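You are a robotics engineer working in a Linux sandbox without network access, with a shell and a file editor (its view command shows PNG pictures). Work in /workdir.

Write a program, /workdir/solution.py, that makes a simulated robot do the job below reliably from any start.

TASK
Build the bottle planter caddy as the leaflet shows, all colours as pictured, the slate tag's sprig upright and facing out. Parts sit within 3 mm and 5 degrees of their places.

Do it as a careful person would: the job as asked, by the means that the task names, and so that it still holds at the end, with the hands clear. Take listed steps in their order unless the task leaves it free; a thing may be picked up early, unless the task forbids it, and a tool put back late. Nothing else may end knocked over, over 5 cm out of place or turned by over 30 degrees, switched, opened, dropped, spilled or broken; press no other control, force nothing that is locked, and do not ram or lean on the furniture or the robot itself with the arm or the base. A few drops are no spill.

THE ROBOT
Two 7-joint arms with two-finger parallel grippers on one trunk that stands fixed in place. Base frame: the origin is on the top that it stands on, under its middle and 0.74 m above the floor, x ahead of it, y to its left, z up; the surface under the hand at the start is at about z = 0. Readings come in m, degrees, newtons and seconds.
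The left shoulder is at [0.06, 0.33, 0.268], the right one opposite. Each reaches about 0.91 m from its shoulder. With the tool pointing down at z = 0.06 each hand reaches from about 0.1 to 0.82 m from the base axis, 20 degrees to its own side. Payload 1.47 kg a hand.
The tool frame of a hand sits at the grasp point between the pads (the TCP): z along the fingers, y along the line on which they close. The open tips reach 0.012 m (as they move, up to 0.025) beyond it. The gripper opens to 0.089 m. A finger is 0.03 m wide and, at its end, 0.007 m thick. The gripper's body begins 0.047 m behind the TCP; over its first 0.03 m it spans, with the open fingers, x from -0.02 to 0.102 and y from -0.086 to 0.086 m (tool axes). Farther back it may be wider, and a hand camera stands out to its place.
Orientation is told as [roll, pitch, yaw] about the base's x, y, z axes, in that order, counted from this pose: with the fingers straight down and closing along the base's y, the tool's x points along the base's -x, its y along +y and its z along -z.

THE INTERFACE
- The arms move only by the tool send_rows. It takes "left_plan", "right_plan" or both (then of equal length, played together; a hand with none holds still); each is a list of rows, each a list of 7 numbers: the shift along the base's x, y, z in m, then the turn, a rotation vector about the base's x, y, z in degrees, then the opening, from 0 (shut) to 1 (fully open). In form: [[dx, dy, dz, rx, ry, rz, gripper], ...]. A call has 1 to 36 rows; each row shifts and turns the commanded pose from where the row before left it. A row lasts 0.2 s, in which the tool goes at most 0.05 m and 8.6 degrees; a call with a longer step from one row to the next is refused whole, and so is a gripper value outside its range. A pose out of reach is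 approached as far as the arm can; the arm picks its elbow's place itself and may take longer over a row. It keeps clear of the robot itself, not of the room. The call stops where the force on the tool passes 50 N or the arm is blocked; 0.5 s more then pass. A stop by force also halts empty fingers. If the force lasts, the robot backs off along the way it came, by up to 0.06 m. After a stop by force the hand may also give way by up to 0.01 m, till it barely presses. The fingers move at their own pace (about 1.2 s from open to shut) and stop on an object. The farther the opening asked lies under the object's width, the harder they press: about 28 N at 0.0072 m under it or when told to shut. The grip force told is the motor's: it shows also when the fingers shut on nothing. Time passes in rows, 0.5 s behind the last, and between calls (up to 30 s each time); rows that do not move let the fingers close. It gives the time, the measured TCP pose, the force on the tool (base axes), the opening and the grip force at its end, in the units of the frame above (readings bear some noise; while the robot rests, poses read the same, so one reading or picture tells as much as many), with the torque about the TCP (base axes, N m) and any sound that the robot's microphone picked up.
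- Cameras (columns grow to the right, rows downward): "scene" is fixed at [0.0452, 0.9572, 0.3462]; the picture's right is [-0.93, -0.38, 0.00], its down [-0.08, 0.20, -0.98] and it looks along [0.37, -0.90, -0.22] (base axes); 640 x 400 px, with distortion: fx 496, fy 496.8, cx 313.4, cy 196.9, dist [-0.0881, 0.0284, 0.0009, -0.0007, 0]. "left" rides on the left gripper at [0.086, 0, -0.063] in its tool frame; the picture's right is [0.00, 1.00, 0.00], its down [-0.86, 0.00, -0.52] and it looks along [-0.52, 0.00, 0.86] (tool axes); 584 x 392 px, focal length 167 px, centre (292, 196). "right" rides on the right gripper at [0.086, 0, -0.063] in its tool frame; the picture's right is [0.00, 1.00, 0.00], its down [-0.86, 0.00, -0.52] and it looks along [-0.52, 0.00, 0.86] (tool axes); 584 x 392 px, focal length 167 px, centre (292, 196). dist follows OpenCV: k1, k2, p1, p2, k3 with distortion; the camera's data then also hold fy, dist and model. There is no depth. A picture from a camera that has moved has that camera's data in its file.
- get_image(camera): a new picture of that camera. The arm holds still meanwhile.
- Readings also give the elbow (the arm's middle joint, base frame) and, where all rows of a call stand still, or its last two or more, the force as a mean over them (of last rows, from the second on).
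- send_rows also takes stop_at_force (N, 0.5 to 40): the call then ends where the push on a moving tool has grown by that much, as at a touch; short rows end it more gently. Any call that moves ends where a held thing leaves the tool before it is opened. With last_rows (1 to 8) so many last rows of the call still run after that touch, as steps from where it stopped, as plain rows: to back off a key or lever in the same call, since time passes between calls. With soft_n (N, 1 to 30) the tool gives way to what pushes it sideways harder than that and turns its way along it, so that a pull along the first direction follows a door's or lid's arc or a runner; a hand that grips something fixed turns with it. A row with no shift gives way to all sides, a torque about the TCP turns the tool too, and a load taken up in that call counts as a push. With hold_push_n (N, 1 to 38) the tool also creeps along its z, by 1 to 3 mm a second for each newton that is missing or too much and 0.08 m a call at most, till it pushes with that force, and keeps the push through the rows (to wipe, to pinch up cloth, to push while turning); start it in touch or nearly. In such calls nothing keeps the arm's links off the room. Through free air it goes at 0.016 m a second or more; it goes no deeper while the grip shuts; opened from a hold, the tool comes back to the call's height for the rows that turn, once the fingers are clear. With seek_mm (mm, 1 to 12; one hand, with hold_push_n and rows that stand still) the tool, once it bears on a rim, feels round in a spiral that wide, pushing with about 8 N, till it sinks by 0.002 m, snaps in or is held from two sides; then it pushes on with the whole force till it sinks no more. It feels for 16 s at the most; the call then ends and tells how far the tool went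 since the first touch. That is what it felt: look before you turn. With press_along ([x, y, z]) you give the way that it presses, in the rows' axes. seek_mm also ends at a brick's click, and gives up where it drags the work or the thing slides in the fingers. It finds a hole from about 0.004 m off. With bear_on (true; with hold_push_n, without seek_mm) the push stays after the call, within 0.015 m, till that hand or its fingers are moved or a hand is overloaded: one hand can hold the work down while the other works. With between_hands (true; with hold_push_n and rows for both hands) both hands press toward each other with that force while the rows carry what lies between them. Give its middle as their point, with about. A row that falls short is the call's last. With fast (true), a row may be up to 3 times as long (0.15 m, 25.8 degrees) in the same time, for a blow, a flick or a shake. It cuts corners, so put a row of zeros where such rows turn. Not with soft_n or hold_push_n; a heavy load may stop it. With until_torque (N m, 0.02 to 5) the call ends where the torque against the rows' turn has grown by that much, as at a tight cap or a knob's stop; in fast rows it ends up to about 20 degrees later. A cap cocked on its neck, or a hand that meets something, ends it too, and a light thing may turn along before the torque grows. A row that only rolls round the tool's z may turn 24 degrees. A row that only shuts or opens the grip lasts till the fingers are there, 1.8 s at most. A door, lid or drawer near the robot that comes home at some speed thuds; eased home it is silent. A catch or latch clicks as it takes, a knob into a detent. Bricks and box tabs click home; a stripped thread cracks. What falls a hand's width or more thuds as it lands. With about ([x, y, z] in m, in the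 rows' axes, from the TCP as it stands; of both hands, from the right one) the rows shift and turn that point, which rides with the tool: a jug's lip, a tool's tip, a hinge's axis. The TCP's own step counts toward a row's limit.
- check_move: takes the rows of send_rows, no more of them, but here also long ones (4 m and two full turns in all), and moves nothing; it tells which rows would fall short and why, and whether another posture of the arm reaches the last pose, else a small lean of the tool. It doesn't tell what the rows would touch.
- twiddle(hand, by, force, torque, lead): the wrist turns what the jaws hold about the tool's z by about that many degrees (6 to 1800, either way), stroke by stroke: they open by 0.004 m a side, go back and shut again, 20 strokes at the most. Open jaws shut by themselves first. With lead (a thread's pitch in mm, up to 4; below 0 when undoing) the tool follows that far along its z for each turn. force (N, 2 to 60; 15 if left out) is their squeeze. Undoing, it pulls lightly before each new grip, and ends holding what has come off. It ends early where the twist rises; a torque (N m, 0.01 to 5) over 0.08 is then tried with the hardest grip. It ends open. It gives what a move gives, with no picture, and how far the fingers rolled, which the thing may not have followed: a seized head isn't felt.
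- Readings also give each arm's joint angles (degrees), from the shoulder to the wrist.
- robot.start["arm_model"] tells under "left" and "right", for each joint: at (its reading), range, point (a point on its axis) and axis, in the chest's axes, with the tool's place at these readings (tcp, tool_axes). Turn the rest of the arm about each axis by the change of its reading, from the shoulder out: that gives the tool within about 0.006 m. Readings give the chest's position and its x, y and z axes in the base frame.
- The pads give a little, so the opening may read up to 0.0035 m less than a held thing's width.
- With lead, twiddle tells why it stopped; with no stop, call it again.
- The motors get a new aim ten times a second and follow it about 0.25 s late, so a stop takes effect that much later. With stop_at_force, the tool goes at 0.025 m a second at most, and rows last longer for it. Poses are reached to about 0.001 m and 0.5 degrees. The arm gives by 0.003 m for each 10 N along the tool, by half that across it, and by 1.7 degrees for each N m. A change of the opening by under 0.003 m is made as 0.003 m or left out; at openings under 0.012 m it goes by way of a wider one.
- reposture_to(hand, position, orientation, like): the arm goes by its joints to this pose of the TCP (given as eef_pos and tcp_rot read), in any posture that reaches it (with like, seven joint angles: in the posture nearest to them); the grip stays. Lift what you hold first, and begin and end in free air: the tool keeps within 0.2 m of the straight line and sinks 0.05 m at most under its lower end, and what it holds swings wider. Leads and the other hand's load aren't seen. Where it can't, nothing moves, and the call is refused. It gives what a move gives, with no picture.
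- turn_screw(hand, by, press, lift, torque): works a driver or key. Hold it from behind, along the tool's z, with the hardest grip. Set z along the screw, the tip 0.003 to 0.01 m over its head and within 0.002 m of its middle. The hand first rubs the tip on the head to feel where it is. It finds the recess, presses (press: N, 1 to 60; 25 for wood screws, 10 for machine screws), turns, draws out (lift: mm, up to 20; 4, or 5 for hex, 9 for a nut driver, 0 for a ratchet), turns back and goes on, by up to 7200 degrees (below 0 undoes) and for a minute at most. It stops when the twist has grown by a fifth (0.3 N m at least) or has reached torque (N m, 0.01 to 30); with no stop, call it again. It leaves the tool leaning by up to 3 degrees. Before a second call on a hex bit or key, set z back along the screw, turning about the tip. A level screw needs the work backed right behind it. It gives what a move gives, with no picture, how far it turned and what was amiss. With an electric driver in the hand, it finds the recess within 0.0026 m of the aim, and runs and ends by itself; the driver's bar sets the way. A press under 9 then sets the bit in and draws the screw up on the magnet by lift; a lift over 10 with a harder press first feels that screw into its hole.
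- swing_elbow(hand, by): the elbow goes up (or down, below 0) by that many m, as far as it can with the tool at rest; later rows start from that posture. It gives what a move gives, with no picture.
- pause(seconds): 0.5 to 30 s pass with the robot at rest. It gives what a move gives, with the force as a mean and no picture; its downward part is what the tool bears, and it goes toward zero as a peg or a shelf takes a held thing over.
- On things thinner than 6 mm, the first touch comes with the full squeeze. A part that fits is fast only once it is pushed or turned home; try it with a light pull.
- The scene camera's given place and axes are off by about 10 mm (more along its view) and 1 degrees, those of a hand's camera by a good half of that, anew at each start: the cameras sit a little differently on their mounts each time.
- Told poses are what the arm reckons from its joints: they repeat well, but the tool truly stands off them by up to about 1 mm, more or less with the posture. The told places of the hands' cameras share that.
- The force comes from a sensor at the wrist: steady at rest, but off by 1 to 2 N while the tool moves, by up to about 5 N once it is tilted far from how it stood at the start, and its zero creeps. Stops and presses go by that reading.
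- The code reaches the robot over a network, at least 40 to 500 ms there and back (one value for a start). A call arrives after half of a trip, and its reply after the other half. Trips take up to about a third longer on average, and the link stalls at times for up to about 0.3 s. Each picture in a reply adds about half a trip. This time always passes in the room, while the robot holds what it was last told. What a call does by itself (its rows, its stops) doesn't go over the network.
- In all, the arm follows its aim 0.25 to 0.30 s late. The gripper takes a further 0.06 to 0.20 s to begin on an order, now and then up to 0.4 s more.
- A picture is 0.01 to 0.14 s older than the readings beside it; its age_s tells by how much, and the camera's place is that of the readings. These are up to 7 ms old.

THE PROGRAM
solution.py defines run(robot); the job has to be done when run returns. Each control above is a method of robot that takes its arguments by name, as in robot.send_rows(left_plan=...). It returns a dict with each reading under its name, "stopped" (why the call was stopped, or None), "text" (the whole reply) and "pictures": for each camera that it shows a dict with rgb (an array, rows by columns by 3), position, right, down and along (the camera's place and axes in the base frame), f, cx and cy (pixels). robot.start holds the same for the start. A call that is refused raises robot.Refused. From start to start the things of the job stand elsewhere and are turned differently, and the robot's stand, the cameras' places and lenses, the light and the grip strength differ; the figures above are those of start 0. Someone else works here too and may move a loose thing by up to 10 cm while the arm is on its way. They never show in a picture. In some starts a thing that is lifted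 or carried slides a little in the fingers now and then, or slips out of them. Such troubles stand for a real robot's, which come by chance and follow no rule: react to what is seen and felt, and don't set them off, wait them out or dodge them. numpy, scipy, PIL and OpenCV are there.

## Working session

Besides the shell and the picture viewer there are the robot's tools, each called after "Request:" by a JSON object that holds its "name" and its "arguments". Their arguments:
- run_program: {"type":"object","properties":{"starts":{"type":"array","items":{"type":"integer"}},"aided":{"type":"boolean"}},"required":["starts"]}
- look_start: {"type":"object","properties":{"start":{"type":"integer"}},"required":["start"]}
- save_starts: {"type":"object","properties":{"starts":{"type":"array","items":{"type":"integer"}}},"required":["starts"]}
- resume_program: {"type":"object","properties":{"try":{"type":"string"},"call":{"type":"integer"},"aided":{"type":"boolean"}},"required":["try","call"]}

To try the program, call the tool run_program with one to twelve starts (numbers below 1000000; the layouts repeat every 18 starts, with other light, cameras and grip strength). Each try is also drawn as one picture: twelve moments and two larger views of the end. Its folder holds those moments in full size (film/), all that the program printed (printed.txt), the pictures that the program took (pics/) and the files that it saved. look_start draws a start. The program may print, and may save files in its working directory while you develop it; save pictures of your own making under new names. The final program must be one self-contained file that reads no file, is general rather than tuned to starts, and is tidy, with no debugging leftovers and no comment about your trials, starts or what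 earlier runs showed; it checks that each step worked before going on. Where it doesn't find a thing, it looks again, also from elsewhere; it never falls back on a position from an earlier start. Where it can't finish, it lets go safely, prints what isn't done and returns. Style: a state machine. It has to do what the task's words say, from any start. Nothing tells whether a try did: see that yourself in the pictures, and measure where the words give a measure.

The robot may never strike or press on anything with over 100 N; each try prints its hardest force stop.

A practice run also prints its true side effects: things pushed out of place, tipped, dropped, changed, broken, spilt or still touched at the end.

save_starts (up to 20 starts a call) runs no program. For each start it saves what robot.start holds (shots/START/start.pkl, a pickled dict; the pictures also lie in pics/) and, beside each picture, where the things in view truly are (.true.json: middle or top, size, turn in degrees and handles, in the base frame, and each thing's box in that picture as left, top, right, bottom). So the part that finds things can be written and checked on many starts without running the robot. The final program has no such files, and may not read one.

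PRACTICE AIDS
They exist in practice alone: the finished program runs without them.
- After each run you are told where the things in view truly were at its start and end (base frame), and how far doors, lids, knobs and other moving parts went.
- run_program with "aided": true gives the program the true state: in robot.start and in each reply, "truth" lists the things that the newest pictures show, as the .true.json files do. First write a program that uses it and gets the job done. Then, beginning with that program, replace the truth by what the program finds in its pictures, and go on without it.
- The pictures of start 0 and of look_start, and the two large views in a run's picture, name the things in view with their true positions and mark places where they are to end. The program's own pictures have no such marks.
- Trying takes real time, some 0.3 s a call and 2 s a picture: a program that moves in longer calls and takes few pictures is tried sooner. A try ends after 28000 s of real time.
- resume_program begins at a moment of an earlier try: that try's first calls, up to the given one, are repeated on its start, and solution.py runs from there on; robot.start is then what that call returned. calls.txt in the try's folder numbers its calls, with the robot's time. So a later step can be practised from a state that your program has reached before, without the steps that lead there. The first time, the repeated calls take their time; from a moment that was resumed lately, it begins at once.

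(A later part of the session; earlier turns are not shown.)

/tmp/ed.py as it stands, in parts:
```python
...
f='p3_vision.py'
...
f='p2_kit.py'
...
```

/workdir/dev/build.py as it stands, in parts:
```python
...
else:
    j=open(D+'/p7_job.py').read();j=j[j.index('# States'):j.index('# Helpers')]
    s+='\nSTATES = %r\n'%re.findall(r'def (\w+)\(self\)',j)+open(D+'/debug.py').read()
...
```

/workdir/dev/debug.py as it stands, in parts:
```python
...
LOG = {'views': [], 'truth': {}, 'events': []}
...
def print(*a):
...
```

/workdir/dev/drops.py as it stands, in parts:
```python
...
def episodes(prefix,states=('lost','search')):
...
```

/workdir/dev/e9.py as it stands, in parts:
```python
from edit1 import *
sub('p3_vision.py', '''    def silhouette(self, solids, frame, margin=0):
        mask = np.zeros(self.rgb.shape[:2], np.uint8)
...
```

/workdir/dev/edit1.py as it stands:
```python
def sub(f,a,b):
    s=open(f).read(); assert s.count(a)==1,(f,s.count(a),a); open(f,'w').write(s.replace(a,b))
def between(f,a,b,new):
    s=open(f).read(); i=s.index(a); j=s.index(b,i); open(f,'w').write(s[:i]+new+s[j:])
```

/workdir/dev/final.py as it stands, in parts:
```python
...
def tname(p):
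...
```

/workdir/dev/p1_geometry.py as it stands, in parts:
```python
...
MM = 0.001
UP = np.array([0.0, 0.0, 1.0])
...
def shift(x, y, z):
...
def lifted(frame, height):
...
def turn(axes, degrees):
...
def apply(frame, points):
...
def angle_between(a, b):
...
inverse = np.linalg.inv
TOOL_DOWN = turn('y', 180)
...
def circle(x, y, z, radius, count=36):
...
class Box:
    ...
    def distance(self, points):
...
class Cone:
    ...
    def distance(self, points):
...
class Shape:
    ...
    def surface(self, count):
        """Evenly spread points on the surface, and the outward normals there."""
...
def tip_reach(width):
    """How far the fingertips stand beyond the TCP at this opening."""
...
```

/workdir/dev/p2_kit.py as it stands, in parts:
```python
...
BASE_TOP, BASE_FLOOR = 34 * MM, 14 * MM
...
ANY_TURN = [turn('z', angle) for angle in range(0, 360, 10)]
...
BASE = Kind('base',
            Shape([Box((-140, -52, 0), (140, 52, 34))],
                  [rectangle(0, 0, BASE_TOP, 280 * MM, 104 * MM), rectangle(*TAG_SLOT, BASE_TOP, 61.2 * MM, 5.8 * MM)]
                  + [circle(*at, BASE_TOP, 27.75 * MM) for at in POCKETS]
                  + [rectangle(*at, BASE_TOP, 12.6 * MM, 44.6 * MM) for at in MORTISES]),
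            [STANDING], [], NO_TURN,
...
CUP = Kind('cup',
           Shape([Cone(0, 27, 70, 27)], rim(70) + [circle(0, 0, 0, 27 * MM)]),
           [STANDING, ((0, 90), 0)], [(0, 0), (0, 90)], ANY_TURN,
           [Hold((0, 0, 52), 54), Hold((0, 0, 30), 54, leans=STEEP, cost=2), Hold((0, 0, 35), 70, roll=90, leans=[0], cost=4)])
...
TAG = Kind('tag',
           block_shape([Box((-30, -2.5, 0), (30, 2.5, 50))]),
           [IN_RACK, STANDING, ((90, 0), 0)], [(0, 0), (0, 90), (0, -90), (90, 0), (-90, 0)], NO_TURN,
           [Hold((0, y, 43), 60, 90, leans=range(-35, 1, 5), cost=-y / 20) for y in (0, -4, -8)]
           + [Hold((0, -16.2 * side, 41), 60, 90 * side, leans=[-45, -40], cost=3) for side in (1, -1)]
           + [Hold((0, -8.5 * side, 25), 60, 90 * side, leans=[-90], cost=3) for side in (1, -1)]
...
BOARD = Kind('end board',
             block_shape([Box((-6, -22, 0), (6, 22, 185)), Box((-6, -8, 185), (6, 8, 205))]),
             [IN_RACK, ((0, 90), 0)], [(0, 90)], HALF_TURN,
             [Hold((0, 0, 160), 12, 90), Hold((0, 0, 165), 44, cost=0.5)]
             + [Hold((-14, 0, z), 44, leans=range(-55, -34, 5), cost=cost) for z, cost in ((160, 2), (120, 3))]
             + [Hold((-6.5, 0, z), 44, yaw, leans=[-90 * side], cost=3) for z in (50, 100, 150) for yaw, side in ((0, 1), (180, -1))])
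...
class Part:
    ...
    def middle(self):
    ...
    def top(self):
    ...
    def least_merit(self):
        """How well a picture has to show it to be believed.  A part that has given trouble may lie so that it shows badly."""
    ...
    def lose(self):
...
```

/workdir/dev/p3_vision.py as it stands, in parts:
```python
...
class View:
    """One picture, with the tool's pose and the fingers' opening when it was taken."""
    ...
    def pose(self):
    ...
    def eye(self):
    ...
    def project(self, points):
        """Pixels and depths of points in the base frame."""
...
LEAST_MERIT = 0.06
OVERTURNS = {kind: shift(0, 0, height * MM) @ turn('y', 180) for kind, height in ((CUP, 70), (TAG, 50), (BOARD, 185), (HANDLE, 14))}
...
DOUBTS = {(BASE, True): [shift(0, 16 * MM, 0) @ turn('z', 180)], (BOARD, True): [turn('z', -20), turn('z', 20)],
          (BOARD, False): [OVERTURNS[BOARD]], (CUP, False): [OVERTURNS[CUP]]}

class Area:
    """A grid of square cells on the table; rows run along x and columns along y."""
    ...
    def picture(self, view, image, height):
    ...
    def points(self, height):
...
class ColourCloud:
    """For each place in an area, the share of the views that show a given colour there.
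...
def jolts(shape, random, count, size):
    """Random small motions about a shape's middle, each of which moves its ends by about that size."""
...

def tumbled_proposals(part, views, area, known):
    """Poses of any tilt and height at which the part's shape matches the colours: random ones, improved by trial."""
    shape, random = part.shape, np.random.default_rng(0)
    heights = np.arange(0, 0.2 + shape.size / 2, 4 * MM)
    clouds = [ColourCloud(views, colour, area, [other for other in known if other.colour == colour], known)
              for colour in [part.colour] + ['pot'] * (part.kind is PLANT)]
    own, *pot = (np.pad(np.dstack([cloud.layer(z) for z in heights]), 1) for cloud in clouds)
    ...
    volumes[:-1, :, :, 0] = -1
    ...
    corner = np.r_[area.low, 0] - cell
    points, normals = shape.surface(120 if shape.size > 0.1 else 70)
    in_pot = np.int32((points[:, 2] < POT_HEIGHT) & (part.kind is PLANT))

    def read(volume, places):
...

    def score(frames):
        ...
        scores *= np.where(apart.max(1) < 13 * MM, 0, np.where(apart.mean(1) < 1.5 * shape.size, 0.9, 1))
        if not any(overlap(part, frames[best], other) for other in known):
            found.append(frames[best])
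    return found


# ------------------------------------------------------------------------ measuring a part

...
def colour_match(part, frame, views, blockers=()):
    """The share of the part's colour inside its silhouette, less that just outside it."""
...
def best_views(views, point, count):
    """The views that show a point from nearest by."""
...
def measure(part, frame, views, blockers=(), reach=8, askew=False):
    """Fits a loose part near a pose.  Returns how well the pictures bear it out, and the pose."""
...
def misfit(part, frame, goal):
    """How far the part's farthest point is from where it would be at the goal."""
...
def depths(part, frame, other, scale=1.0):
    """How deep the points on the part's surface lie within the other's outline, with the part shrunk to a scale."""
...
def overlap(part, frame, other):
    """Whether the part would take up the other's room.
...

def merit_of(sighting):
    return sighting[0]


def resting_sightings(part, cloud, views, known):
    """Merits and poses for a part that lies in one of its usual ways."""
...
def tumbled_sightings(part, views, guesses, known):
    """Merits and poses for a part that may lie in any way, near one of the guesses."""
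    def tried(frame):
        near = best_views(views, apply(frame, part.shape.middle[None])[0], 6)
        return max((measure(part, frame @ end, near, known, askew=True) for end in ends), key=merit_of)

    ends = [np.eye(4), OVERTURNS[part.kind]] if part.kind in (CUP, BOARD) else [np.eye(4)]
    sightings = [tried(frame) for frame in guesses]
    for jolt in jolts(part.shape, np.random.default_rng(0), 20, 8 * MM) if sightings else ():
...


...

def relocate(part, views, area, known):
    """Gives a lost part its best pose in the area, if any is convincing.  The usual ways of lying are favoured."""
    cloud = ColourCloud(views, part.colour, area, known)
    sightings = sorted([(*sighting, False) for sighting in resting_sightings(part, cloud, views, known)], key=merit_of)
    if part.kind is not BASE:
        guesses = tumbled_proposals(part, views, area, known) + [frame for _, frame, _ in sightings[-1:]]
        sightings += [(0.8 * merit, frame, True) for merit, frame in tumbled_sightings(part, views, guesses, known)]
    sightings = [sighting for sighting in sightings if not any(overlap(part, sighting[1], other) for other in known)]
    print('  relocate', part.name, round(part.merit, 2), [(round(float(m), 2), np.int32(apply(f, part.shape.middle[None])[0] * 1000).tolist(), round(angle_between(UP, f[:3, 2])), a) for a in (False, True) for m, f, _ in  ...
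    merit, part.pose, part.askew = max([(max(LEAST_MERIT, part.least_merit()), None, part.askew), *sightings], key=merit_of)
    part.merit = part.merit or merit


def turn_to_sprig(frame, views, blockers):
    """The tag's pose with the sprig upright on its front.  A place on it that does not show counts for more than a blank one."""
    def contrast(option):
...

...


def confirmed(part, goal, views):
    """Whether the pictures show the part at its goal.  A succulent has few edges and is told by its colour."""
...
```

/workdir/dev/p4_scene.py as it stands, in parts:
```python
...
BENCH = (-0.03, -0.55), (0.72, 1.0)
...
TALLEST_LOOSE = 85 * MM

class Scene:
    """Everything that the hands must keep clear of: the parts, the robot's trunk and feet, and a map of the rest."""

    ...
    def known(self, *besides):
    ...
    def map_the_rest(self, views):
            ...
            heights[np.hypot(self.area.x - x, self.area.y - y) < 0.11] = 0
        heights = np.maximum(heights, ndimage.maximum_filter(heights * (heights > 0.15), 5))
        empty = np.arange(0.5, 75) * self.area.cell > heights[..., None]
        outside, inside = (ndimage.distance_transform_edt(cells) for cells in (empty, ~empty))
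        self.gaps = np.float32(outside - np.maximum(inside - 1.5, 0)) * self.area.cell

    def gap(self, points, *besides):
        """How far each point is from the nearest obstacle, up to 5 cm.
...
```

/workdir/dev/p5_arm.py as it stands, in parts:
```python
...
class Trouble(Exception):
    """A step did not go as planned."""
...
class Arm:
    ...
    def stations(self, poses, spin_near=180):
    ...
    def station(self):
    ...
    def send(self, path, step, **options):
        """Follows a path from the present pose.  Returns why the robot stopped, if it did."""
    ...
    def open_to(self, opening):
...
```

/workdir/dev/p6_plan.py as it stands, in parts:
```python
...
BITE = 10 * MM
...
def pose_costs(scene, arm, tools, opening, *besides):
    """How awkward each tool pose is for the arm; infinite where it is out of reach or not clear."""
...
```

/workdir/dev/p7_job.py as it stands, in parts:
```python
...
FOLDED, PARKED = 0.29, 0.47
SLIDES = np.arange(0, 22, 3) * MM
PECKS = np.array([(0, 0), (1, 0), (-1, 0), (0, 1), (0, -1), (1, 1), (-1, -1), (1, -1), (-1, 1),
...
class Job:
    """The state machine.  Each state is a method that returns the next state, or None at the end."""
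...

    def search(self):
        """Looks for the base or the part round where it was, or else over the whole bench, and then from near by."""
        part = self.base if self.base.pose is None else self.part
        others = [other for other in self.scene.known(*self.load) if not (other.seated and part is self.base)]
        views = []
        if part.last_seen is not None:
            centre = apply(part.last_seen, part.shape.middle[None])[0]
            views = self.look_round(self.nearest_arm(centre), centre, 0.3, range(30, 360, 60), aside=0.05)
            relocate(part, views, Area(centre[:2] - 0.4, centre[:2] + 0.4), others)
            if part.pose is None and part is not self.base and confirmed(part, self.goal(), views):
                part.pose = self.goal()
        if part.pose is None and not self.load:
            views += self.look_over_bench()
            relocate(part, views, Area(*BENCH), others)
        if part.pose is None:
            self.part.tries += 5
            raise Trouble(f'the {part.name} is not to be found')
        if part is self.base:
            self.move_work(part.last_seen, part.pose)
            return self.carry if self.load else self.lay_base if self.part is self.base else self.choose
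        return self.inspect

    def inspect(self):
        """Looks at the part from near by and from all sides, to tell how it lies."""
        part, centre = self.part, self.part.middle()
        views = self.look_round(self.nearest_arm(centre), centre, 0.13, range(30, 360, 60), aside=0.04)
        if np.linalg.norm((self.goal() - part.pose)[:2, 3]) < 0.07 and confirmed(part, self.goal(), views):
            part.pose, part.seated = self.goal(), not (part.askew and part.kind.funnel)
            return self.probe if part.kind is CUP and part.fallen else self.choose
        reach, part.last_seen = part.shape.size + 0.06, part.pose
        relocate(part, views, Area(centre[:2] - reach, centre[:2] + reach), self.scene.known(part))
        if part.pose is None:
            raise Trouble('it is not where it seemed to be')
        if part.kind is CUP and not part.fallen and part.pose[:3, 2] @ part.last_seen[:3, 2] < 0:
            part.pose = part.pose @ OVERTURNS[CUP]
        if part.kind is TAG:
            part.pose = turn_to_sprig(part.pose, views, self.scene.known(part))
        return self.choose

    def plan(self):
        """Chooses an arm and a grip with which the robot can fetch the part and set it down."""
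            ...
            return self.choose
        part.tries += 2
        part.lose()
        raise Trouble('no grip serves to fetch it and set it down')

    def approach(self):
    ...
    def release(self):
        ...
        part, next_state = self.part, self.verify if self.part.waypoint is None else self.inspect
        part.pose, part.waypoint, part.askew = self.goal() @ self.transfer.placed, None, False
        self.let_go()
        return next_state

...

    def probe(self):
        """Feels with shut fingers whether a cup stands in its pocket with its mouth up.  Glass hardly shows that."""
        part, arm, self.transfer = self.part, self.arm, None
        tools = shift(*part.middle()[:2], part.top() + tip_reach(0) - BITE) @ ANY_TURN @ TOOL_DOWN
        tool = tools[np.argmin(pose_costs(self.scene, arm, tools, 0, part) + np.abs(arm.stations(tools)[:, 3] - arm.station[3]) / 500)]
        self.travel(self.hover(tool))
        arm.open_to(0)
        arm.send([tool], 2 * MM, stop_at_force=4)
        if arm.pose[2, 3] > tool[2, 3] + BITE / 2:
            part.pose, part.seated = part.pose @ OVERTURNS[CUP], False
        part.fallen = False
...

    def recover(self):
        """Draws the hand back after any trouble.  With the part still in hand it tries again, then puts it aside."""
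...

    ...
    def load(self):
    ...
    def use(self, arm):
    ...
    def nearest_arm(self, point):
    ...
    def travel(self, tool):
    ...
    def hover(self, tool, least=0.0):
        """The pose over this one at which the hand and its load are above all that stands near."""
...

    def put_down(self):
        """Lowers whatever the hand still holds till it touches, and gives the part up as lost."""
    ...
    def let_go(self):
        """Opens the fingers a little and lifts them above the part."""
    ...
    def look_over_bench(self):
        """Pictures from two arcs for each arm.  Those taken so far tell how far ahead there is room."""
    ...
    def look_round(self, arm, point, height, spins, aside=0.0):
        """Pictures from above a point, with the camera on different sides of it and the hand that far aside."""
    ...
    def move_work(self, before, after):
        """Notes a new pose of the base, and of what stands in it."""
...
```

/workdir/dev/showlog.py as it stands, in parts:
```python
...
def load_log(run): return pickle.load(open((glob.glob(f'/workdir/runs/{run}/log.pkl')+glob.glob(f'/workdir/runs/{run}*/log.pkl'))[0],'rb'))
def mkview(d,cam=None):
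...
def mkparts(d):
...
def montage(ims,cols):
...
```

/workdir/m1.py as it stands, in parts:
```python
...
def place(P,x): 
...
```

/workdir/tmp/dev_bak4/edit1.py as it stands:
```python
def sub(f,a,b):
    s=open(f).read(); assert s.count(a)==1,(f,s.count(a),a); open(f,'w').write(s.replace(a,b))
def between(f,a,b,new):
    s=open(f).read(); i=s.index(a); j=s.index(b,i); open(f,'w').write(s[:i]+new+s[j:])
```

```bash
cd /workdir/dev; cat > t52.py <<'EOF'
from drops import *
import time
ims=[]
for run,i0 in(('037_start83',151),('037_start85',144)):
    L=load_log(run);ds=L['views'][i0:i0+6];V=[mkview(d) for d in ds];P=mkparts(ds[0]);p=P[10];p.fallen=True;sc=Scene(P,[])
    x=[x for d in ds for x in d['truth'] if 'tag' in x['name']][0];K=sc.known(p)
    T=shift(*x['centre'])@turn('z',x['yaw'])@turn('x',-x['tilt'])@shift(*-p.shape.middle)
    c=np.array(x['centre'][:2])+.02;r=.15
    G=tumbled_proposals(p,V,Area(c-r,c+r),K);S=sorted(tumbled_sightings(p,V,G,K),key=merit_of)[::-1]
    for m,g in S[:3]+[(0,G[0])]: print(round(m,2),apply(inverse(T),apply(g,p.shape.middle[None]))[0]*1e3-[0,0,25],(inverse(T)@g)[:3,1].round(2).tolist(),(inverse(T)@g)[:3,0].round(2).tolist(),[round(depths(p,g,o).max()*1e3) for o in K if depths(p,g,o).max()>0])
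    p.pose=S[0][1]
    for d,v in zip(ds,V):
        im=picture(d,4,True,v,[p]);u,w=np.int32(v.project(np.array([x['centre']]))[0][0]*4);ims.append(im[w-105:w+105,u-105:u+105])
montage(ims,6)
EOF
python3 t52.py
```

```text
0.25 [-2.4 17.3 -1.3] [0.17, -0.85, -0.5] [0.01, 0.5, -0.86] [17, 10]
0.24 [-3.3 12.   7.9] [0.16, -0.87, -0.46] [0.05, 0.47, -0.88] [8, 8, 1]
0.23 [-0.6 12.8 10.3] [0.18, -0.74, -0.65] [0.14, 0.67, -0.73] [8, 15]
0 [-101.2  125.8   -7.7] [0.05, 0.36, -0.93] [0.08, 0.93, 0.36] [1]
0.25 [ 6.   5.2 13.9] [0.04, 0.86, 0.51] [-0.02, 0.51, -0.86] [4]
0.24 [ 6.   5.  14.3] [0.04, 0.86, 0.51] [-0.02, 0.51, -0.86] [4]
0.23 [ 5.9  3.  14.4] [-0.01, 0.88, 0.47] [-0.01, 0.47, -0.88] [1]
0 [ 14.6 123.8  -3. ] [-0.01, 0.47, -0.88] [1.0, -0.01, -0.02] []
```

View /workdir/tmp/a.png

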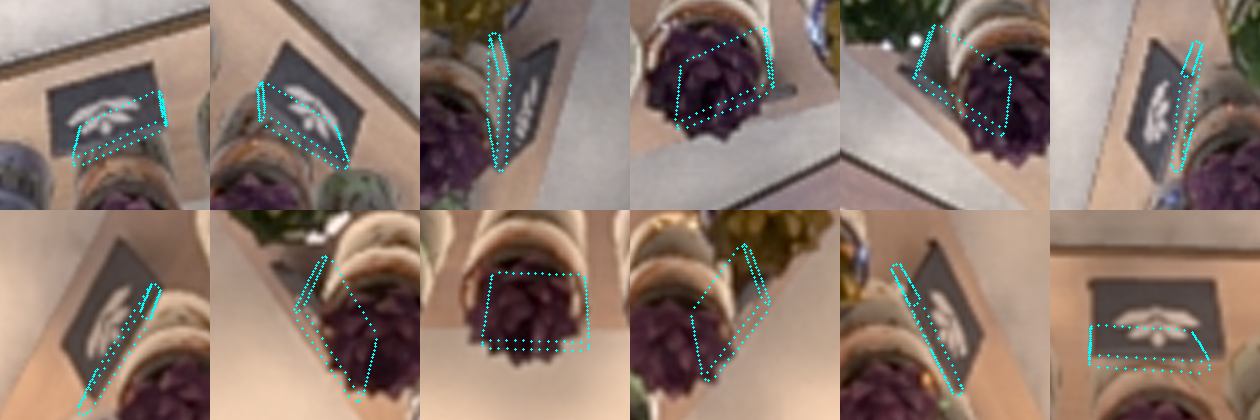

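```bash
cd /workdir/dev; cat > t53.py <<'EOF'
"""tag episodes: variants of the tumbled search"""
from drops import *
import time,showlog
G_=showlog.__dict__
src=open('p3_vision.py').read();src=src[src.index('def tumbled_proposals'):src.index('# ------------------------------------------------------------------------ measuring')]
variant=sys.argv[1]
if 'b' in variant: src=src.replace("    in_pot =","    keep=np.max(np.abs(points-shape.middle)[:,[0,2]]-[.019,.016],axis=1)>0;points,normals=points[keep],normals[keep]\n    in_pot =").replace('else 70','else 110')
exec(src,G_)
if 'c' in variant:
    _m=View.match
    View.match=lambda s,c:cv2.morphologyEx(_m(s,c),cv2.MORPH_CLOSE,np.ones((5,5))) if c=='slate' else _m(s,c)
Q=shift(0,0,.025)@turn('y',90)@shift(0,0,-.025)
def ts(part,views,guesses,known):
    def tried(frame,ends):
        near=best_views(views,apply(frame,part.shape.middle[None])[0],6)
        return max((measure(part,frame@e,near,known,askew=True) for e in ends),key=merit_of)
    ends=[np.eye(4),Q]
    S=[tried(g,ends) for g in guesses];n0=max(S,key=merit_of)[0];h=[n0]
    for k,j in enumerate(jolts(part.shape,np.random.default_rng(0),40,8*MM)):
        S.append(tried(max(S,key=merit_of)[1]@j,ends))
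        if k%10==9: h.append(max(S,key=merit_of)[0])
    return S,np.round(h,2).tolist()
for run,i0 in(('037_start83',151),('037_start85',144),('037_start86',123),('022_start34',132),('022_start34',146)):
    L=load_log(run);ds=L['views'][i0:i0+6];V=[mkview(d) for d in ds];P=mkparts(ds[0]);p=P[10];p.fallen=True;sc=Scene(P,[])
    x=[x for d in ds for x in d['truth'] if 'tag' in x['name']][0];K=sc.known(p)
    c=np.array(x['centre'][:2])+.02
    for r in(.15,):
        t0=time.time();G=G_['tumbled_proposals'](p,V,Area(c-r,c+r),K);e=lambda g:int(np.linalg.norm(apply(g,p.shape.middle[None])[0]-x['centre'])*1e3)
        S,h=ts(p,V,G,K);print(variant,run,sorted(map(e,G))[:4],h,e(max(S,key=merit_of)[1]),round(time.time()-t0))
EOF
(python3 t53.py a; python3 t53.py b) > ../tmp/o1 2>&1 & (python3 t53.py c; python3 t53.py bc) > ../tmp/o2 2>&1; wait; cat ../tmp/o1 ../tmp/o2
```

```text
a 037_start83 [15, 91, 105, 106] [0.21, 0.35, 0.35, 0.39, 0.43] 3 38
a 037_start85 [11, 14, 16, 18] [0.25, 0.25, 0.25, 0.25, 0.25] 16 23
a 037_start86 [2, 5, 5, 9] [0.42, 0.42, 0.42, 0.42, 0.42] 1 37
a 022_start34 [5, 5, 6, 6] [0.45, 0.45, 0.45, 0.45, 0.45] 2 24
a 022_start34 [2, 3, 4, 4] [0.58, 0.59, 0.59, 0.59, 0.59] 3 25
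b 037_start83 [9, 10, 94, 96] [0.44, 0.44, 0.44, 0.45, 0.45] 3 35
b 037_start85 [3, 7, 7, 107] [0.43, 0.43, 0.43, 0.43, 0.43] 1 37
b 037_start86 [1, 1, 2, 4] [0.42, 0.42, 0.42, 0.42, 0.42] 1 39
b 022_start34 [0, 2, 2, 7] [0.46, 0.46, 0.46, 0.46, 0.46] 2 25
b 022_start34 [2, 2, 3, 5] [0.58, 0.59, 0.59, 0.59, 0.59] 3 20
c 037_start83 [14, 14, 95, 97] [0.26, 0.5, 0.5, 0.5, 0.5] 2 28
c 037_start85 [10, 10, 120, 121] [0.25, 0.32, 0.46, 0.48, 0.48] 1 33
c 037_start86 [1, 3, 8, 57] [0.42, 0.42, 0.42, 0.42, 0.42] 1 35
c 022_start34 [3, 5, 17, 19] [0.45, 0.45, 0.45, 0.45, 0.45] 2 24
c 022_start34 [1, 3, 3, 4] [0.62, 0.63, 0.63, 0.63, 0.63] 3 25
bc 037_start83 [8, 105, 108, 113] [0.45, 0.45, 0.5, 0.5, 0.5] 3 35
bc 037_start85 [7, 7, 118, 122] [0.48, 0.48, 0.48, 0.48, 0.48] 0 38
bc 037_start86 [2, 4, 6, 9] [0.41, 0.41, 0.41, 0.41, 0.41] 1 30
bc 022_start34 [2, 3, 4, 7] [0.45, 0.45, 0.45, 0.45, 0.45] 2 28
bc 022_start34 [3, 3, 3, 3] [0.62, 0.63, 0.63, 0.63, 0.63] 3 23
```

```bash
cd /workdir/dev; cat > e10.py <<'EOF'
from edit1 import *
sub('p3_vision.py', """    points, normals = shape.surface(120 if shape.size > 0.1 else 70)
""", """    points, normals = shape.surface(120 if shape.size > 0.1 or part.kind is TAG else 70)
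    if part.kind is TAG:  # the sprig is not of the slate's colour
        border = np.any(np.abs(points - shape.middle) > (19 * MM, np.inf, 16 * MM), axis=1)
        points, normals = points[border], normals[border]
""")
sub('p3_vision.py', """    ends = [np.eye(4), OVERTURNS[part.kind]] if part.kind in (CUP, BOARD) else [np.eye(4)]
""", """    ends = [np.eye(4), *DOUBTS.get((part.kind, False), ())]
""")
sub('p3_vision.py', """          (BOARD, False): [OVERTURNS[BOARD]], (CUP, False): [OVERTURNS[CUP]]}""",
"""          (BOARD, False): [OVERTURNS[BOARD]], (CUP, False): [OVERTURNS[CUP]], (TAG, False): [shift(-25 * MM, 0, 25 * MM) @ turn('y', 90)]}""")
between('p3_vision.py', 'def relocate(', 'def turn_to_sprig(', '''def relocate(part, views, area, known):
    """Gives a lost part its best pose in the area, if any is convincing, and returns its merit.  The usual ways of lying are favoured."""
    cloud = ColourCloud(views, part.colour, area, known)
    sightings = sorted([(*sighting, False) for sighting in resting_sightings(part, cloud, views, known)], key=merit_of)
    if part.kind is not BASE:
        guesses = tumbled_proposals(part, views, area, known) + [frame for _, frame, _ in sightings[-1:]]
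        sightings += [(0.8 * merit, frame, True) for merit, frame in tumbled_sightings(part, views, guesses, known)]
    sightings = [sighting for sighting in sightings if possible(part, sighting[1], known)]
    print('  relocate', part.name, round(part.merit, 2), [(round(float(m), 2), np.int32(apply(f, part.shape.middle[None])[0] * 1000).tolist(), round(angle_between(UP, f[:3, 2])), a) for a in (False, True) for m, f, _ in sorted([s for s in sightings if s[2] == a], key=merit_of)[-1:]])
    merit, part.pose, part.askew = max([(max(LEAST_MERIT, part.least_merit()), None, part.askew), *sightings], key=merit_of)
    part.merit = part.merit or merit
    return merit


''')
sub('p3_vision.py', '''def merit_of(sighting):''', '''def possible(part, frame, known):
    """Whether the part could lie so: in no other's room, and borne by the table, something low or another part."""
    lowest = apply(frame, part.shape.corners)[:, 2].min()
    borne = -10 * MM < lowest < BASE_TOP + 15 * MM or any(depths(part, frame, other).max() > -10 * MM for other in known if other.seated)
    return borne and not any(overlap(part, frame, other) for other in known)


def merit_of(sighting):''')
sub('p3_vision.py', "        if not any(overlap(part, frames[best], other) for other in known):\n", "        if possible(part, frames[best], known):\n")
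sub('p3_vision.py', """        return max((measure(part, frame @ end, near, known, askew=True) for end in ends), key=merit_of)
""", """        merit, frame = max((measure(part, frame @ end, near, known, askew=True) for end in ends), key=merit_of)
        return merit * possible(part, frame, known), frame
""")
EOF
python3 e10.py
cat > t54.py <<'EOF'
"""inspect episodes near the goal: merit at the goal against the free search"""
from drops import *
import builtins,showlog
showlog.print=lambda *a:None
half=int(sys.argv[1]);seen=set();n=0
for pre in ('02','03'):
  for run,L,idx,k,P,x in episodes(pre,('inspect',)):
    p=P[k]
    if x is None or p.pose is None or P[0].pose is None or k==13 and any(b.pose is None for b in P[11:13]): continue
    goal=P[0].pose@p.seat;key=(run,k,tuple(np.round(x['centre'],2)))
    if np.linalg.norm((goal-p.pose)[:2,3])>.07 or key in seen: continue
    seen.add(key);V=[mkview(L['views'][i]) for i in idx]
    if not confirmed(p,goal,V): continue
    n+=1
    if n%2!=half: continue
    K=Scene(P,[]).known(p);p.fallen=True;c=p.middle()[:2];r=p.shape.size+.06;g=measure(p,goal,V,K,2)[0]
    m=relocate(p,V,Area(c-r,c+r),K)
    print(run[4:],idx[0],p.name,'true off',int(1e3*np.linalg.norm(apply(goal,p.shape.middle[None])[0]-x['centre'])),x['tilt'],'goal',round(g,2),'free',round(m,2),p.pose is not None and (int(misfit(p,p.pose,goal)*1e3),p.askew),flush=True)
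EOF
python3 t54.py 0 > ../tmp/o1 2>&1 & python3 t54.py 1 > ../tmp/o2 2>&1; wait; cat ../tmp/o1 ../tmp/o2
```

```text
start19 130 green succulent true off 1 7 goal 0.13 free 0.15 False
start31 149 green neck true off 1 3 goal 0.27 free 0.17 False
start56 162 yellow succulent true off 3 16 goal 0.15 free 0.18 False
start81 83 blue neck true off 1 3 goal 0.33 free 0.21 False
start92 65 blue cup true off 11 18 goal 0.09 free 0.12 False
start19 104 amber neck true off 1 1 goal 0.31 free 0.21 False
start21 148 amber neck true off 2 2 goal 0.22 free 0.13 False
start45 108 blue cup true off 0 0 goal 0.24 free 0.19 (1, True)
start80 108 blue neck true off 1 2 goal 0.44 free 0.24 False
start81 175 handle true off 1 0 goal 0.51 free 0.41 (1, True)
```

```bash
cd /workdir/dev; cat > t55.py <<'EOF'
from drops import *
L=load_log('037_start92');ims=[]
for i0 in(59,65):
    ds=L['views'][i0:i0+6];V=[mkview(d) for d in ds];P=mkparts(L['views'][65]);p=P[3];K=Scene(P,[]).known(p);T=p.pose
    for F in(T,T@OVERTURNS[CUP]):
        m,G=measure(p,F,V,K,askew=True);print(i0,round(m,2),apply(G,p.shape.middle[None])*1e3,angle_between(UP,G[:3,2]),possible(p,G,K),round(colour_match(p,G,V,K),2))
    p.pose=G
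    for d,v in zip(ds,V):
        s=4 if i0==59 else 2.3;im=picture(d,s,True,v,[p]);u,w=np.int32(v.project(p.middle()[None])[0][0]*s);ims.append(im[w-105:w+105,u-105:u+105])
montage(ims,6)
EOF
python3 t55.py
```

```text
59 0.3 [[274.8  -9.6  57.8]] 162.4802097719318 True 0.0
59 0.28 [[274.7  -9.6  58. ]] 17.630238992075338 True 0.0
65 0.33 [[275.   -9.1  57.7]] 162.2759688439043 True 0.74
65 0.34 [[274.9  -9.2  57.6]] 17.546461725208964 True 0.75
```

View /workdir/tmp/a.png

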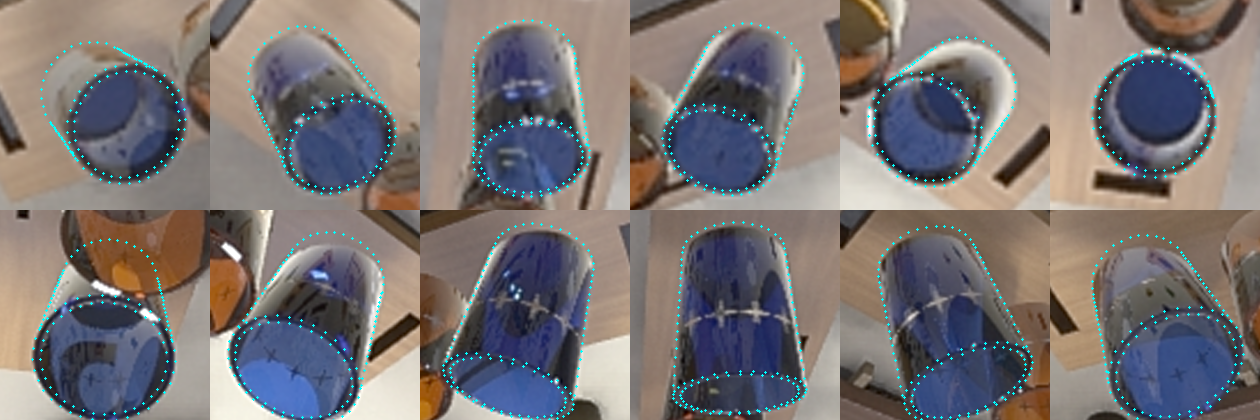

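```bash
cd /workdir/dev; cat > e11.py <<'EOF'
from edit1 import *
sub('p3_vision.py', '''def relocate(part, views, area, known):
    """Gives a lost part its best pose in the area, if any is convincing, and returns its merit.  The usual ways of lying are favoured."""
''', '''def relocate(part, views, area, known):
    """Gives a part its best pose in the area, or none if none convinces, and returns the merit.  The usual ways of lying are favoured."""
''')
sub('p3_vision.py', """+ [frame for _, frame, _ in sightings[-1:]]
""", """+ [frame for _, frame, _ in sightings[-1:]]
        guesses += [] if part.pose is None else [part.pose]
""")
sub('p4_scene.py', """        heights = np.maximum(heights, ndimage.maximum_filter(heights * (heights > 0.15), 5))
""", """        heights = np.maximum(heights, ndimage.maximum_filter(heights * (heights > 0.15), 5))
        heights = np.maximum(heights, 0.25 * ((self.area.y < BENCH[0][1]) | (self.area.y > BENCH[1][1] + 0.08)))  # not surveyed
""")
sub('p4_scene.py', """class Scene:
""", """def area_round(point, reach):
    return Area(*np.clip([point[:2] - reach, point[:2] + reach], np.subtract(BENCH[0], 0.1), np.add(BENCH[1], 0.05)))


class Scene:
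""")
between('p7_job.py', "    def search(self):", "    def plan(self):", '''    def search(self):
        """Looks for the base or the part round where it was, then over the whole bench.  Only a round part can have rolled far."""
        part = self.base if self.base.pose is None else self.part
        others = [other for other in self.scene.known(*self.load) if not (other.seated and part is self.base)]
        views = []
        for height in (0.3, 0.2):
            if part.pose is None and part.last_seen is not None:
                centre = apply(part.last_seen, part.shape.middle[None])[0]
                views += self.look_round(self.nearest_arm(centre), centre, height, range(30, 360, 60), aside=0.05)
                relocate(part, views, area_round(centre, 0.4 if part.kind.round else 0.1 + 2 * part.shape.size), others)
                if part.pose is None and part is not self.base and confirmed(part, self.goal(), views):
                    part.pose = self.goal()
        if part.pose is None and not self.load:
            views += self.look_over_bench()
            relocate(part, views, Area(*BENCH), others)
        if part.pose is None:
            self.part.tries += 5
            raise Trouble(f'the {part.name} is not to be found')
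        if part is self.base:
            self.move_work(part.last_seen, part.pose)
            return self.carry if self.load else self.lay_base if self.part is self.base else self.choose
        return self.inspect

    def inspect(self):
        """Looks at the part from near by and from all sides, to tell how it lies.  It may have fallen into its place."""
        part, goal, centre, askew, others = self.part, self.goal(), self.part.middle(), self.part.askew, self.scene.known(self.part)
        views = self.look_round(self.nearest_arm(centre), centre, 0.13, range(30, 360, 60), aside=0.04)
        home = np.linalg.norm((goal - part.pose)[:2, 3]) < 0.07 and confirmed(part, goal, views)
        merit = relocate(part, views, area_round(centre, part.shape.size + 0.06), others)
        if home and (part.pose is None or measure(part, goal, views, others, 2)[0] > 0.6 * merit):
            part.pose, part.askew, part.seated = goal, askew, not (askew and part.kind.funnel)
            return self.probe if part.kind is CUP and part.fallen else self.choose
        if part.pose is None:
            raise Trouble('it is not where it seemed to be')
        if part.kind is CUP and part.last_seen is not None and part.pose[:3, 2] @ part.last_seen[:3, 2] < -0.5:
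            part.pose = part.pose @ OVERTURNS[CUP]
        if part.kind is TAG:
            part.pose = turn_to_sprig(part.pose, views, others)
        return self.choose

''')
sub('p7_job.py', """        part.tries += 2
        part.lose()
        raise Trouble('no grip serves to fetch it and set it down')
""", """        print(f'{part.name}: no grip serves to fetch it and set it down')
        part.tries += 3
        return self.drag

    def drag(self):
        \"\"\"Presses shut fingers on a part that lies too close to something to be gripped, and draws it toward the open.\"\"\"
        part, self.transfer = self.part, None
        points = np.maximum(apply(part.pose, part.shape.skin), (-np.inf, -np.inf, 10 * MM))
        ways = circle(0, 0, 0, DRAG, 12)[:, :3]
        room = [np.minimum(self.scene.gap(points + share * ways[:, None], part), 0.025).mean(1) for share in (0.25, 0.5, 1)]
        way = shift(*ways[np.argmax(np.sum(room, axis=0))])
        heights = np.arange(0, part.top() + MM, MM)
        spots = np.c_[np.tile(part.middle()[:2], (len(heights), 1)), heights]
        spot = spots[part.shape.distance(apply(inverse(part.pose), spots)) < MM][-1]
        if part.fallen and part.top() < TALLEST_LOOSE and self.feel(spot, 5 * MM, way):
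            self.arm.send([way @ self.arm.pose], 4 * MM, hold_push_n=self.arm.PUSH)
            part.pose = way @ part.pose
        self.let_go()
        part.lose()
        return self.choose
""")
sub('p7_job.py', """        part.pose, part.waypoint, part.askew = self.goal() @ self.transfer.placed, None, False
""", """        part.pose = part.last_seen = self.goal() @ self.transfer.placed
        part.waypoint, part.askew = None, False
""")
between('p7_job.py', "    def probe(self):", "    def recover(self):", '''    def probe(self):
        """Feels with shut fingers whether a cup stands in its pocket with its mouth up.  Glass hardly shows that."""
        part, self.transfer = self.part, None
        part.fallen = self.feel(np.r_[part.middle()[:2], part.top()], BITE)
        if part.fallen:
            part.pose, part.seated = part.pose @ OVERTURNS[CUP], False
        self.let_go()
        return self.choose

''')
sub('p7_job.py', '''    def put_down(self):''', '''    def feel(self, spot, depth, way=np.eye(4)):
        """Lowers the shut fingers to a depth under a spot, from where they can go on by a way.  Tells whether they met something."""
        self.use(self.nearest_arm(spot))
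        arm, tools = self.arm, shift(*spot + tip_reach(0) * UP) @ ANY_TURN @ TOOL_DOWN
        costs = sum(pose_costs(self.scene, arm, poses, 0, self.part) for poses in (tools, way @ tools))
        if np.isinf(costs.min()):
            return False
        tool = tools[np.argmin(costs + np.abs(arm.stations(tools)[:, 3] - arm.station[3]) / 500)]
        self.travel(self.hover(tool))
        arm.open_to(0)
        arm.send([lifted(tool, -depth)], 2 * MM, stop_at_force=4)
        return arm.pose[2, 3] > tool[2, 3] - depth / 2

    def put_down(self):''')
sub('p7_job.py', "SLIDES = np", "DRAG = 45 * MM\nSLIDES = np")
EOF
python3 e11.py; python3 build.py
cat > t56.py <<'EOF'
"""regression: the search stage on all distinct lost episodes"""
from drops import *
import showlog,time,os
showlog.print=lambda *a:None
half=int(sys.argv[1]);seen=set();n=0
for pre in ('037','035','03[0-3]','02'):
  for run,L,idx,k,P,x in episodes(pre,('search',)):
    p=P[k]
    if x is None or k==0 or x['centre'][2]<0 or len(idx)<3: continue
    key=(run,k,tuple(np.round(np.array(x['centre'])/2,2)));idx=idx[:6]
    c=np.mean([L['views'][i]['tool'][:2,3] for i in idx],0)
    if key in seen or np.linalg.norm(c-x['centre'][:2])>.35: continue
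    seen.add(key);n+=1
    if n%2!=half or len(sys.argv)>2 and str(n) not in sys.argv[2:]: continue
    V=[mkview(L['views'][i]) for i in idx];p.pose=None;p.fallen=True;p.tries=2;t0=time.time()
    m=relocate(p,V,area_round(c,.4 if p.kind.round else .1+2*p.shape.size),Scene(P,[]).known(p))
    e=None if p.pose is None else int(1e3*np.linalg.norm(p.middle()-x['centre']))
    print(n,run,idx[0],p.name,'z',int(x['centre'][2]*1e3),x['tilt'],'merit',round(m,2),'err',e,int(time.time()-t0),'s','BAD' if e is None or e>6 else '',flush=True)
EOF
python3 t56.py 0 > ../tmp/o1 2>&1 & python3 t56.py 1 > ../tmp/o2 2>&1 & sleep 560; cat ../tmp/o1 ../tmp/o2 | wc -l; grep -h "BAD\|Error" ../tmp/o1 ../tmp/o2
```

```text
2079 lines
41
34 035_start80 102 blue neck z 72 2 merit 0.21 err None 18 s BAD
36 035_start81 77 blue neck z 72 3 merit 0.2 err 50 15 s BAD
39 021_start18 73 amber neck z 102 72 merit 0.14 err None 25 s BAD
```

```bash
cd /workdir/dev; cat > e12.py <<'EOF'
from edit1 import *
sub('p7_job.py', """        room = [np.minimum(self.scene.gap(points + share * ways[:, None], part), 0.025).mean(1) for share in (0.25, 0.5, 1)]
        way = shift(*ways[np.argmax(np.sum(room, axis=0))])
""", """        gaps = np.minimum([self.scene.gap(points + share * ways[:, None], part) for share in (0.25, 0.5, 1)], 0.025)
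        way = shift(*ways[np.argmax(np.sum(gaps.min(2) + gaps.mean(2), axis=0))])
""")
EOF
python3 e12.py; sleep 420; cat ../tmp/o1 ../tmp/o2 | wc -l; grep -h "BAD\|Error" ../tmp/o1 ../tmp/o2; pgrep -f t56 | wc -l; grep -h "tag\|board" ../tmp/o1 ../tmp/o2 | awk '{print $5,$(NF-6)$(NF-5)$(NF-4),$(NF-2)}' | tr '\n' ';'
```

```text
77
34 035_start80 102 blue neck z 72 2 merit 0.21 err None 18 s BAD
36 035_start81 77 blue neck z 72 3 merit 0.2 err 50 15 s BAD
44 021_start19 98 amber neck z 71 1 merit 0.18 err None 19 s BAD
46 021_start20 59 blue cup z 59 20 merit 0.2 err 10 32 s BAD
74 023_start20 111 green succulent z 24 81 merit 0.19 err 7 17 s BAD
39 021_start18 73 amber neck z 102 72 merit 0.14 err None 25 s BAD
49 021_start21 174 yellow succulent z 24 81 merit 0.24 err 7 18 s BAD
2
tag 0merit0.45 0;end 89merit0.43 1;tag 0merit0.6 0;tag 18merit0.34 1;tag 0merit0.51 1;end 0merit0.6 1;end 0merit0.6 0;tag 0merit0.37 2;end 7merit0.45 1;tag 0merit0.52 1;tag 90merit0.56 3;end 79merit0.36 1;tag 0merit0.59 0;tag 21merit0.36 3;end 0merit0.52 0;tag 25merit0.35 0;tag 90merit0.53 1;tag 0merit0.51 0;end 33merit0.38 3;tag 19merit0.37 2;end 0merit0.5 1;
```

```bash
cd /workdir/dev; sleep 200; cat ../tmp/o1 ../tmp/o2 | wc -l; grep -h "BAD\|Error" ../tmp/o1 ../tmp/o2 | tail -n +1 | sort -n | tail -4; pgrep -f t56 | wc -l; cat > t57.py <<'EOF'
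from drops import *
import showlog
old={};exec(''.join(open(f).read() for f in sorted(glob.glob('/workdir/tmp/dev_bak6/p[0-9]_*.py'))),old)
for run,i0,k in(('021_start18',73,5),('021_start20',59,3)):
    L=load_log(run);ds=L['views'][i0:i0+6];c=np.mean([d['tool'][:2,3] for d in ds],0)
    for name,G in(('old',old),('new',showlog.__dict__)):
        P=G['leaflet_parts']();d=ds[0]
        for p,T,s,m in zip(P,d['poses'],d['seated'],d['merits']): p.pose,p.seated,p.merit=T,s,m
        V=[]
        for d in ds: v=mkview(d);v.__class__=G['View'];V.append(v)
        p=P[k];p.pose=None;p.fallen=True;p.tries=2;x=[x for d in ds for x in d['truth'] if x['name']==tname(p)][0]
        print(name,x['centre'],x['tilt'],end='');G['relocate'](p,V,G['Area'](c-.4,c+.4),G['Scene'](P,[]).known(p))
EOF
python3 t57.py
```

```text
91
46 021_start20 59 blue cup z 59 20 merit 0.2 err 10 32 s BAD
49 021_start21 174 yellow succulent z 24 81 merit 0.24 err 7 18 s BAD
74 023_start20 111 green succulent z 24 81 merit 0.19 err 7 17 s BAD
87 023_start25 216 right end board z 131 16 merit 0.2 err 169 51 s BAD
2
old [0.305, 0.078, 0.102] 72  relocate amber neck 0.43 [(0.03, [271, 58, 52], 0, False), (0.23, [304, 77, 101], 73, True)]
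new [0.305, 0.078, 0.102] 72  relocate amber neck 0.43 [(0.03, [271, 58, 52], 0, False), (0.12, [303, 58, 125], 177, True)]
old [0.281, -0.01, 0.059] 20  relocate blue cup 0.31 [(0.07, [306, -364, 35], 0, False), (0.19, [283, 0, 60], 3, True)]
new [0.281, -0.01, 0.059] 20  relocate blue cup 0.31 [(0.07, [306, -364, 35], 0, False), (0.2, [284, 0, 60], 7, True)]
```

```bash
cd /workdir/dev; python3 - <<'EOF'
from edit1 import *
sub('p3_vision.py', """    clouds = [ColourCloud(views, colour, area, [other for other in known if other.colour == colour], known)
""", """    clouds = [ColourCloud(views, colour, area, [other for other in known if other.colour == colour], known * (part.kind is TAG))
""")
EOF
cat ../tmp/o1 ../tmp/o2 | wc -l; grep -h "BAD\|Error" ../tmp/o1 ../tmp/o2 | sort -n | tail -3; pgrep -f t56 | wc -l; sed -i "s/for run,i0,k in.*/for run,i0,k in(('021_start18',73,5),('023_start25',216,12)):/; s/x=\[x for d in ds for x in d\['truth'\] if x\['name'\]==tname(p)\]\[0\]/x=min([x for d in ds for x in d['truth'] if x['name']==tname(p)],key=lambda x:np.linalg.norm(x['centre'][:2]-c))/" t57.py; python3 t57.py;  grep -n "DROP right end" -A12 ../runs/023_start25/log.txt | cut -c1-100 | head -3; grep "relocate right end" ../runs/023_start25/log.txt | cut -c1-150
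```

```text
99
74 023_start20 111 green succulent z 24 81 merit 0.19 err 7 17 s BAD
87 023_start25 216 right end board z 131 16 merit 0.2 err 169 51 s BAD
100 024_start45 90 blue cup z 49 0 merit 0.11 err 14 48 s BAD
2
old [0.305, 0.078, 0.102] 72  relocate amber neck 0.43 [(0.03, [271, 58, 52], 0, False), (0.23, [304, 77, 101], 73, True)]
new [0.305, 0.078, 0.102] 72  relocate amber neck 0.43 [(0.03, [271, 58, 52], 0, False), (0.23, [304, 77, 101], 73, True)]
old [0.298, 0.112, 0.131] 16  relocate right end board 0.47 [(0.08, [554, 94, 6], 90, False), (0.38, [297, 110, 132], 16, True)]
new [0.298, 0.112, 0.131] 16  relocate right end board 0.47 [(0.08, [554, 94, 6], 90, False), (0.38, [297, 110, 132], 16, True)]
1455: DROP right end board [0.311, 0.087, 0.316]
1456-right end board: the left hand did not arrive (the held thing left the tool)
1457- [recover] right end board t1629 real1503
  relocate right end board 0.47 [(0.08, [554, 94, 6], 90, False), (0.38, [297, 110, 132], 16, True)]
  relocate right end board 0.47 [(0.13, [293, 118, 114], 1, False), (0.36, [297, 111, 132], 16, True)]
```

```bash
cd /workdir/dev; pkill -f t56; cat > xresume.py <<'EOF'

# ---- development only: go on from a logged view (RESUMES = [(run, view index)]); resume_program at that view's call
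def _survey(self):
    best = None
    for run_, i_ in RESUMES:
        L_ = pickle.load(open('/workdir/runs/%s/log.pkl' % run_, 'rb')); d = L_['views'][i_]
        e = np.linalg.norm(next(a for a in self.arms if a.name == d['hand']).pose - d['tool'])
        if best is None or e < best[0]: best = e, run_, i_
    del L_
    print('resume', best); RESUME = best[1:]
    L = pickle.load(open('/workdir/runs/%s/log.pkl' % RESUME[0], 'rb')); V = L['views']; d = V[RESUME[1]]
    first = next(v for v in V if v['state'] != 'survey')
    for p, T, T0, s, m in zip(self.parts, d['poses'], first['poses'], d['seated'], d['merits']):
        p.pose, p.seated, p.merit, p.origin = T, s, m, T0 if T0 is not None and T0[2, 2] > 0.99 else None
        if T is None:
            p.last_seen, p.fallen, p.tries = next(v['poses'][self.parts.index(p)] for v in V[RESUME[1]::-1] if v['poses'][self.parts.index(p)] is not None).copy(), True, 2
            p.last_seen[:2, 3] = np.mean([v['tool'][:2, 3] for v in V[RESUME[1]:RESUME[1] + 6]], 0); p.askew = True
    self.base.origin = None
    for v in V[:RESUME[1] + 1]:
        a = next(a for a in self.arms if a.name == v['hand']); a.camera.error, a.camera.cast = v['error'], v['cast']
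    self.arms.sort(key=lambda a: a.name != d['hand'])
    self.scene.gaps = LOG['gaps'] = np.float32(L['gaps']); self.scene.wall = LOG['wall'] = L['wall']
    return self.choose
Job.survey = _survey
EOF
python3 build.py xresume.py "RESUMES=[('037_start82',199),('037_start83',151),('037_start85',144),('037_start92',59)]"; grep -h "view 199$" ../runs/037_start82/log.txt; grep -h "view 151$" ../runs/037_start83/log.txt;  grep -h "view 144$" ../runs/037_start85/log.txt; grep -h "view 59$" ../runs/037_start92/log.txt; cat build.py | head -20
```

```text
2105 lines
    #1333 view 199
    #761 view 151
    #723 view 144
    #290 view 59
import glob,sys,re,os
D=os.path.dirname(os.path.abspath(__file__))
s=''.join(open(f).read() for f in sorted(glob.glob(D+'/p[0-9]_*.py')))
if 'final' in sys.argv: s=re.sub(r"(?m)^ *print\('  .*\n",'',s).rstrip()+'\n'
else:
    j=open(D+'/p7_job.py').read();j=j[j.index('# States'):j.index('# Helpers')]
    s+='\nSTATES = %r\n'%re.findall(r'def (\w+)\(self\)',j)+open(D+'/debug.py').read()
for a in sys.argv[1:]:
    if a.endswith('.py'): s+=open(D+'/'+a).read()
    elif '=' in a: s+='\n'+a+'\n'
compile(s,'solution.py','exec');open(D+'/../solution.py','w').write(s);print(len(s.split('\n')),'lines')
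```

Request:
{"name": "resume_program", "arguments": {"try": "037_start83", "call": 761, "aided": true}}

```text
start 83: the program ran to its end; ended at 1650 s after 334 calls; force stops 0; side effects: none; picture: runs/038_start83/film.png
truly, at the start (base frame, m): caddy base middle [0.31, 0.11, 0.017], turned -90.0 degrees; green bottle cup middle [0.347, 0.316, 0.035], turned -141.0 degrees; green bottle neck middle [0.192, 0.361, 0.04], turned 35.0 degrees; green succulent middle [0.445, -0.052, 0.031], turned -112.0 degrees; amber bottle cup middle [0.442, 0.257, 0.035], turned -58.0 degrees; amber bottle neck middle [0.469, 0.51, 0.04], turned 140.0 degrees; purple succulent middle [0.303, -0.09, 0.031], turned 159.0 degrees; blue bottle cup middle [0.344, 0.521, 0.035], turned -26.0 degrees; blue bottle neck middle [0.222, 0.498, 0.04], turned 102.0 degrees; yellow succulent middle [0.592, -0.16, 0.031], turned -175.0 degrees; end board middle [0.365, -0.2, 0.115], turned 0.0 degrees; end board middle [0.435, -0.2, 0.115], turned 0.0 degrees; handle bar middle [0.18, 0.127, 0.007], turned 104.0 degrees; engraved slate tag middle [0.295, -0.2, 0.037], turned -90.0 degrees; planter leaflet middle [0.628, 0.106, 0.133], turned -91.0 degrees; handle rest middle [0.45, 0.11, 0.006], turned -90.0 degrees
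truly, at the end (base frame, m): caddy base middle [0.31, 0.11, 0.017], turned -90.0 degrees; green bottle cup middle [0.318, 0.179, 0.049], turned -170.0 degrees; green bottle neck middle [0.318, 0.179, 0.071], turned -12.0 degrees; green succulent middle [0.317, 0.179, 0.111], turned -92.0 degrees; amber bottle cup middle [0.318, 0.11, 0.049], turned -88.0 degrees; amber bottle neck middle [0.317, 0.111, 0.072], turned 56.0 degrees; purple succulent middle [0.317, 0.11, 0.112], turned 177.0 degrees; blue bottle cup middle [0.318, 0.04, 0.049], turned -48.0 degrees; blue bottle neck middle [0.318, 0.04, 0.071], turned -3.0 degrees; yellow succulent middle [0.318, 0.04, 0.111], turned -147.0 degrees; end board middle [0.31, 0.232, 0.117], turned 90.0 degrees; end board middle [0.31, -0.012, 0.117], turned 90.0 degrees; handle bar middle [0.31, 0.11, 0.207], turned 90.0 degrees; engraved slate tag middle [0.271, 0.11, 0.039], turned -90.0 degrees; grooved post middle [0.392, -0.72, 0.075], turned -90.0 degrees
resume (np.float64(0.00250246815148663), '037_start83', 151)
purple succulent: it leans
The caddy is built.
sim 1649.5 MB 374 cpu 121 real 993 views 72
```

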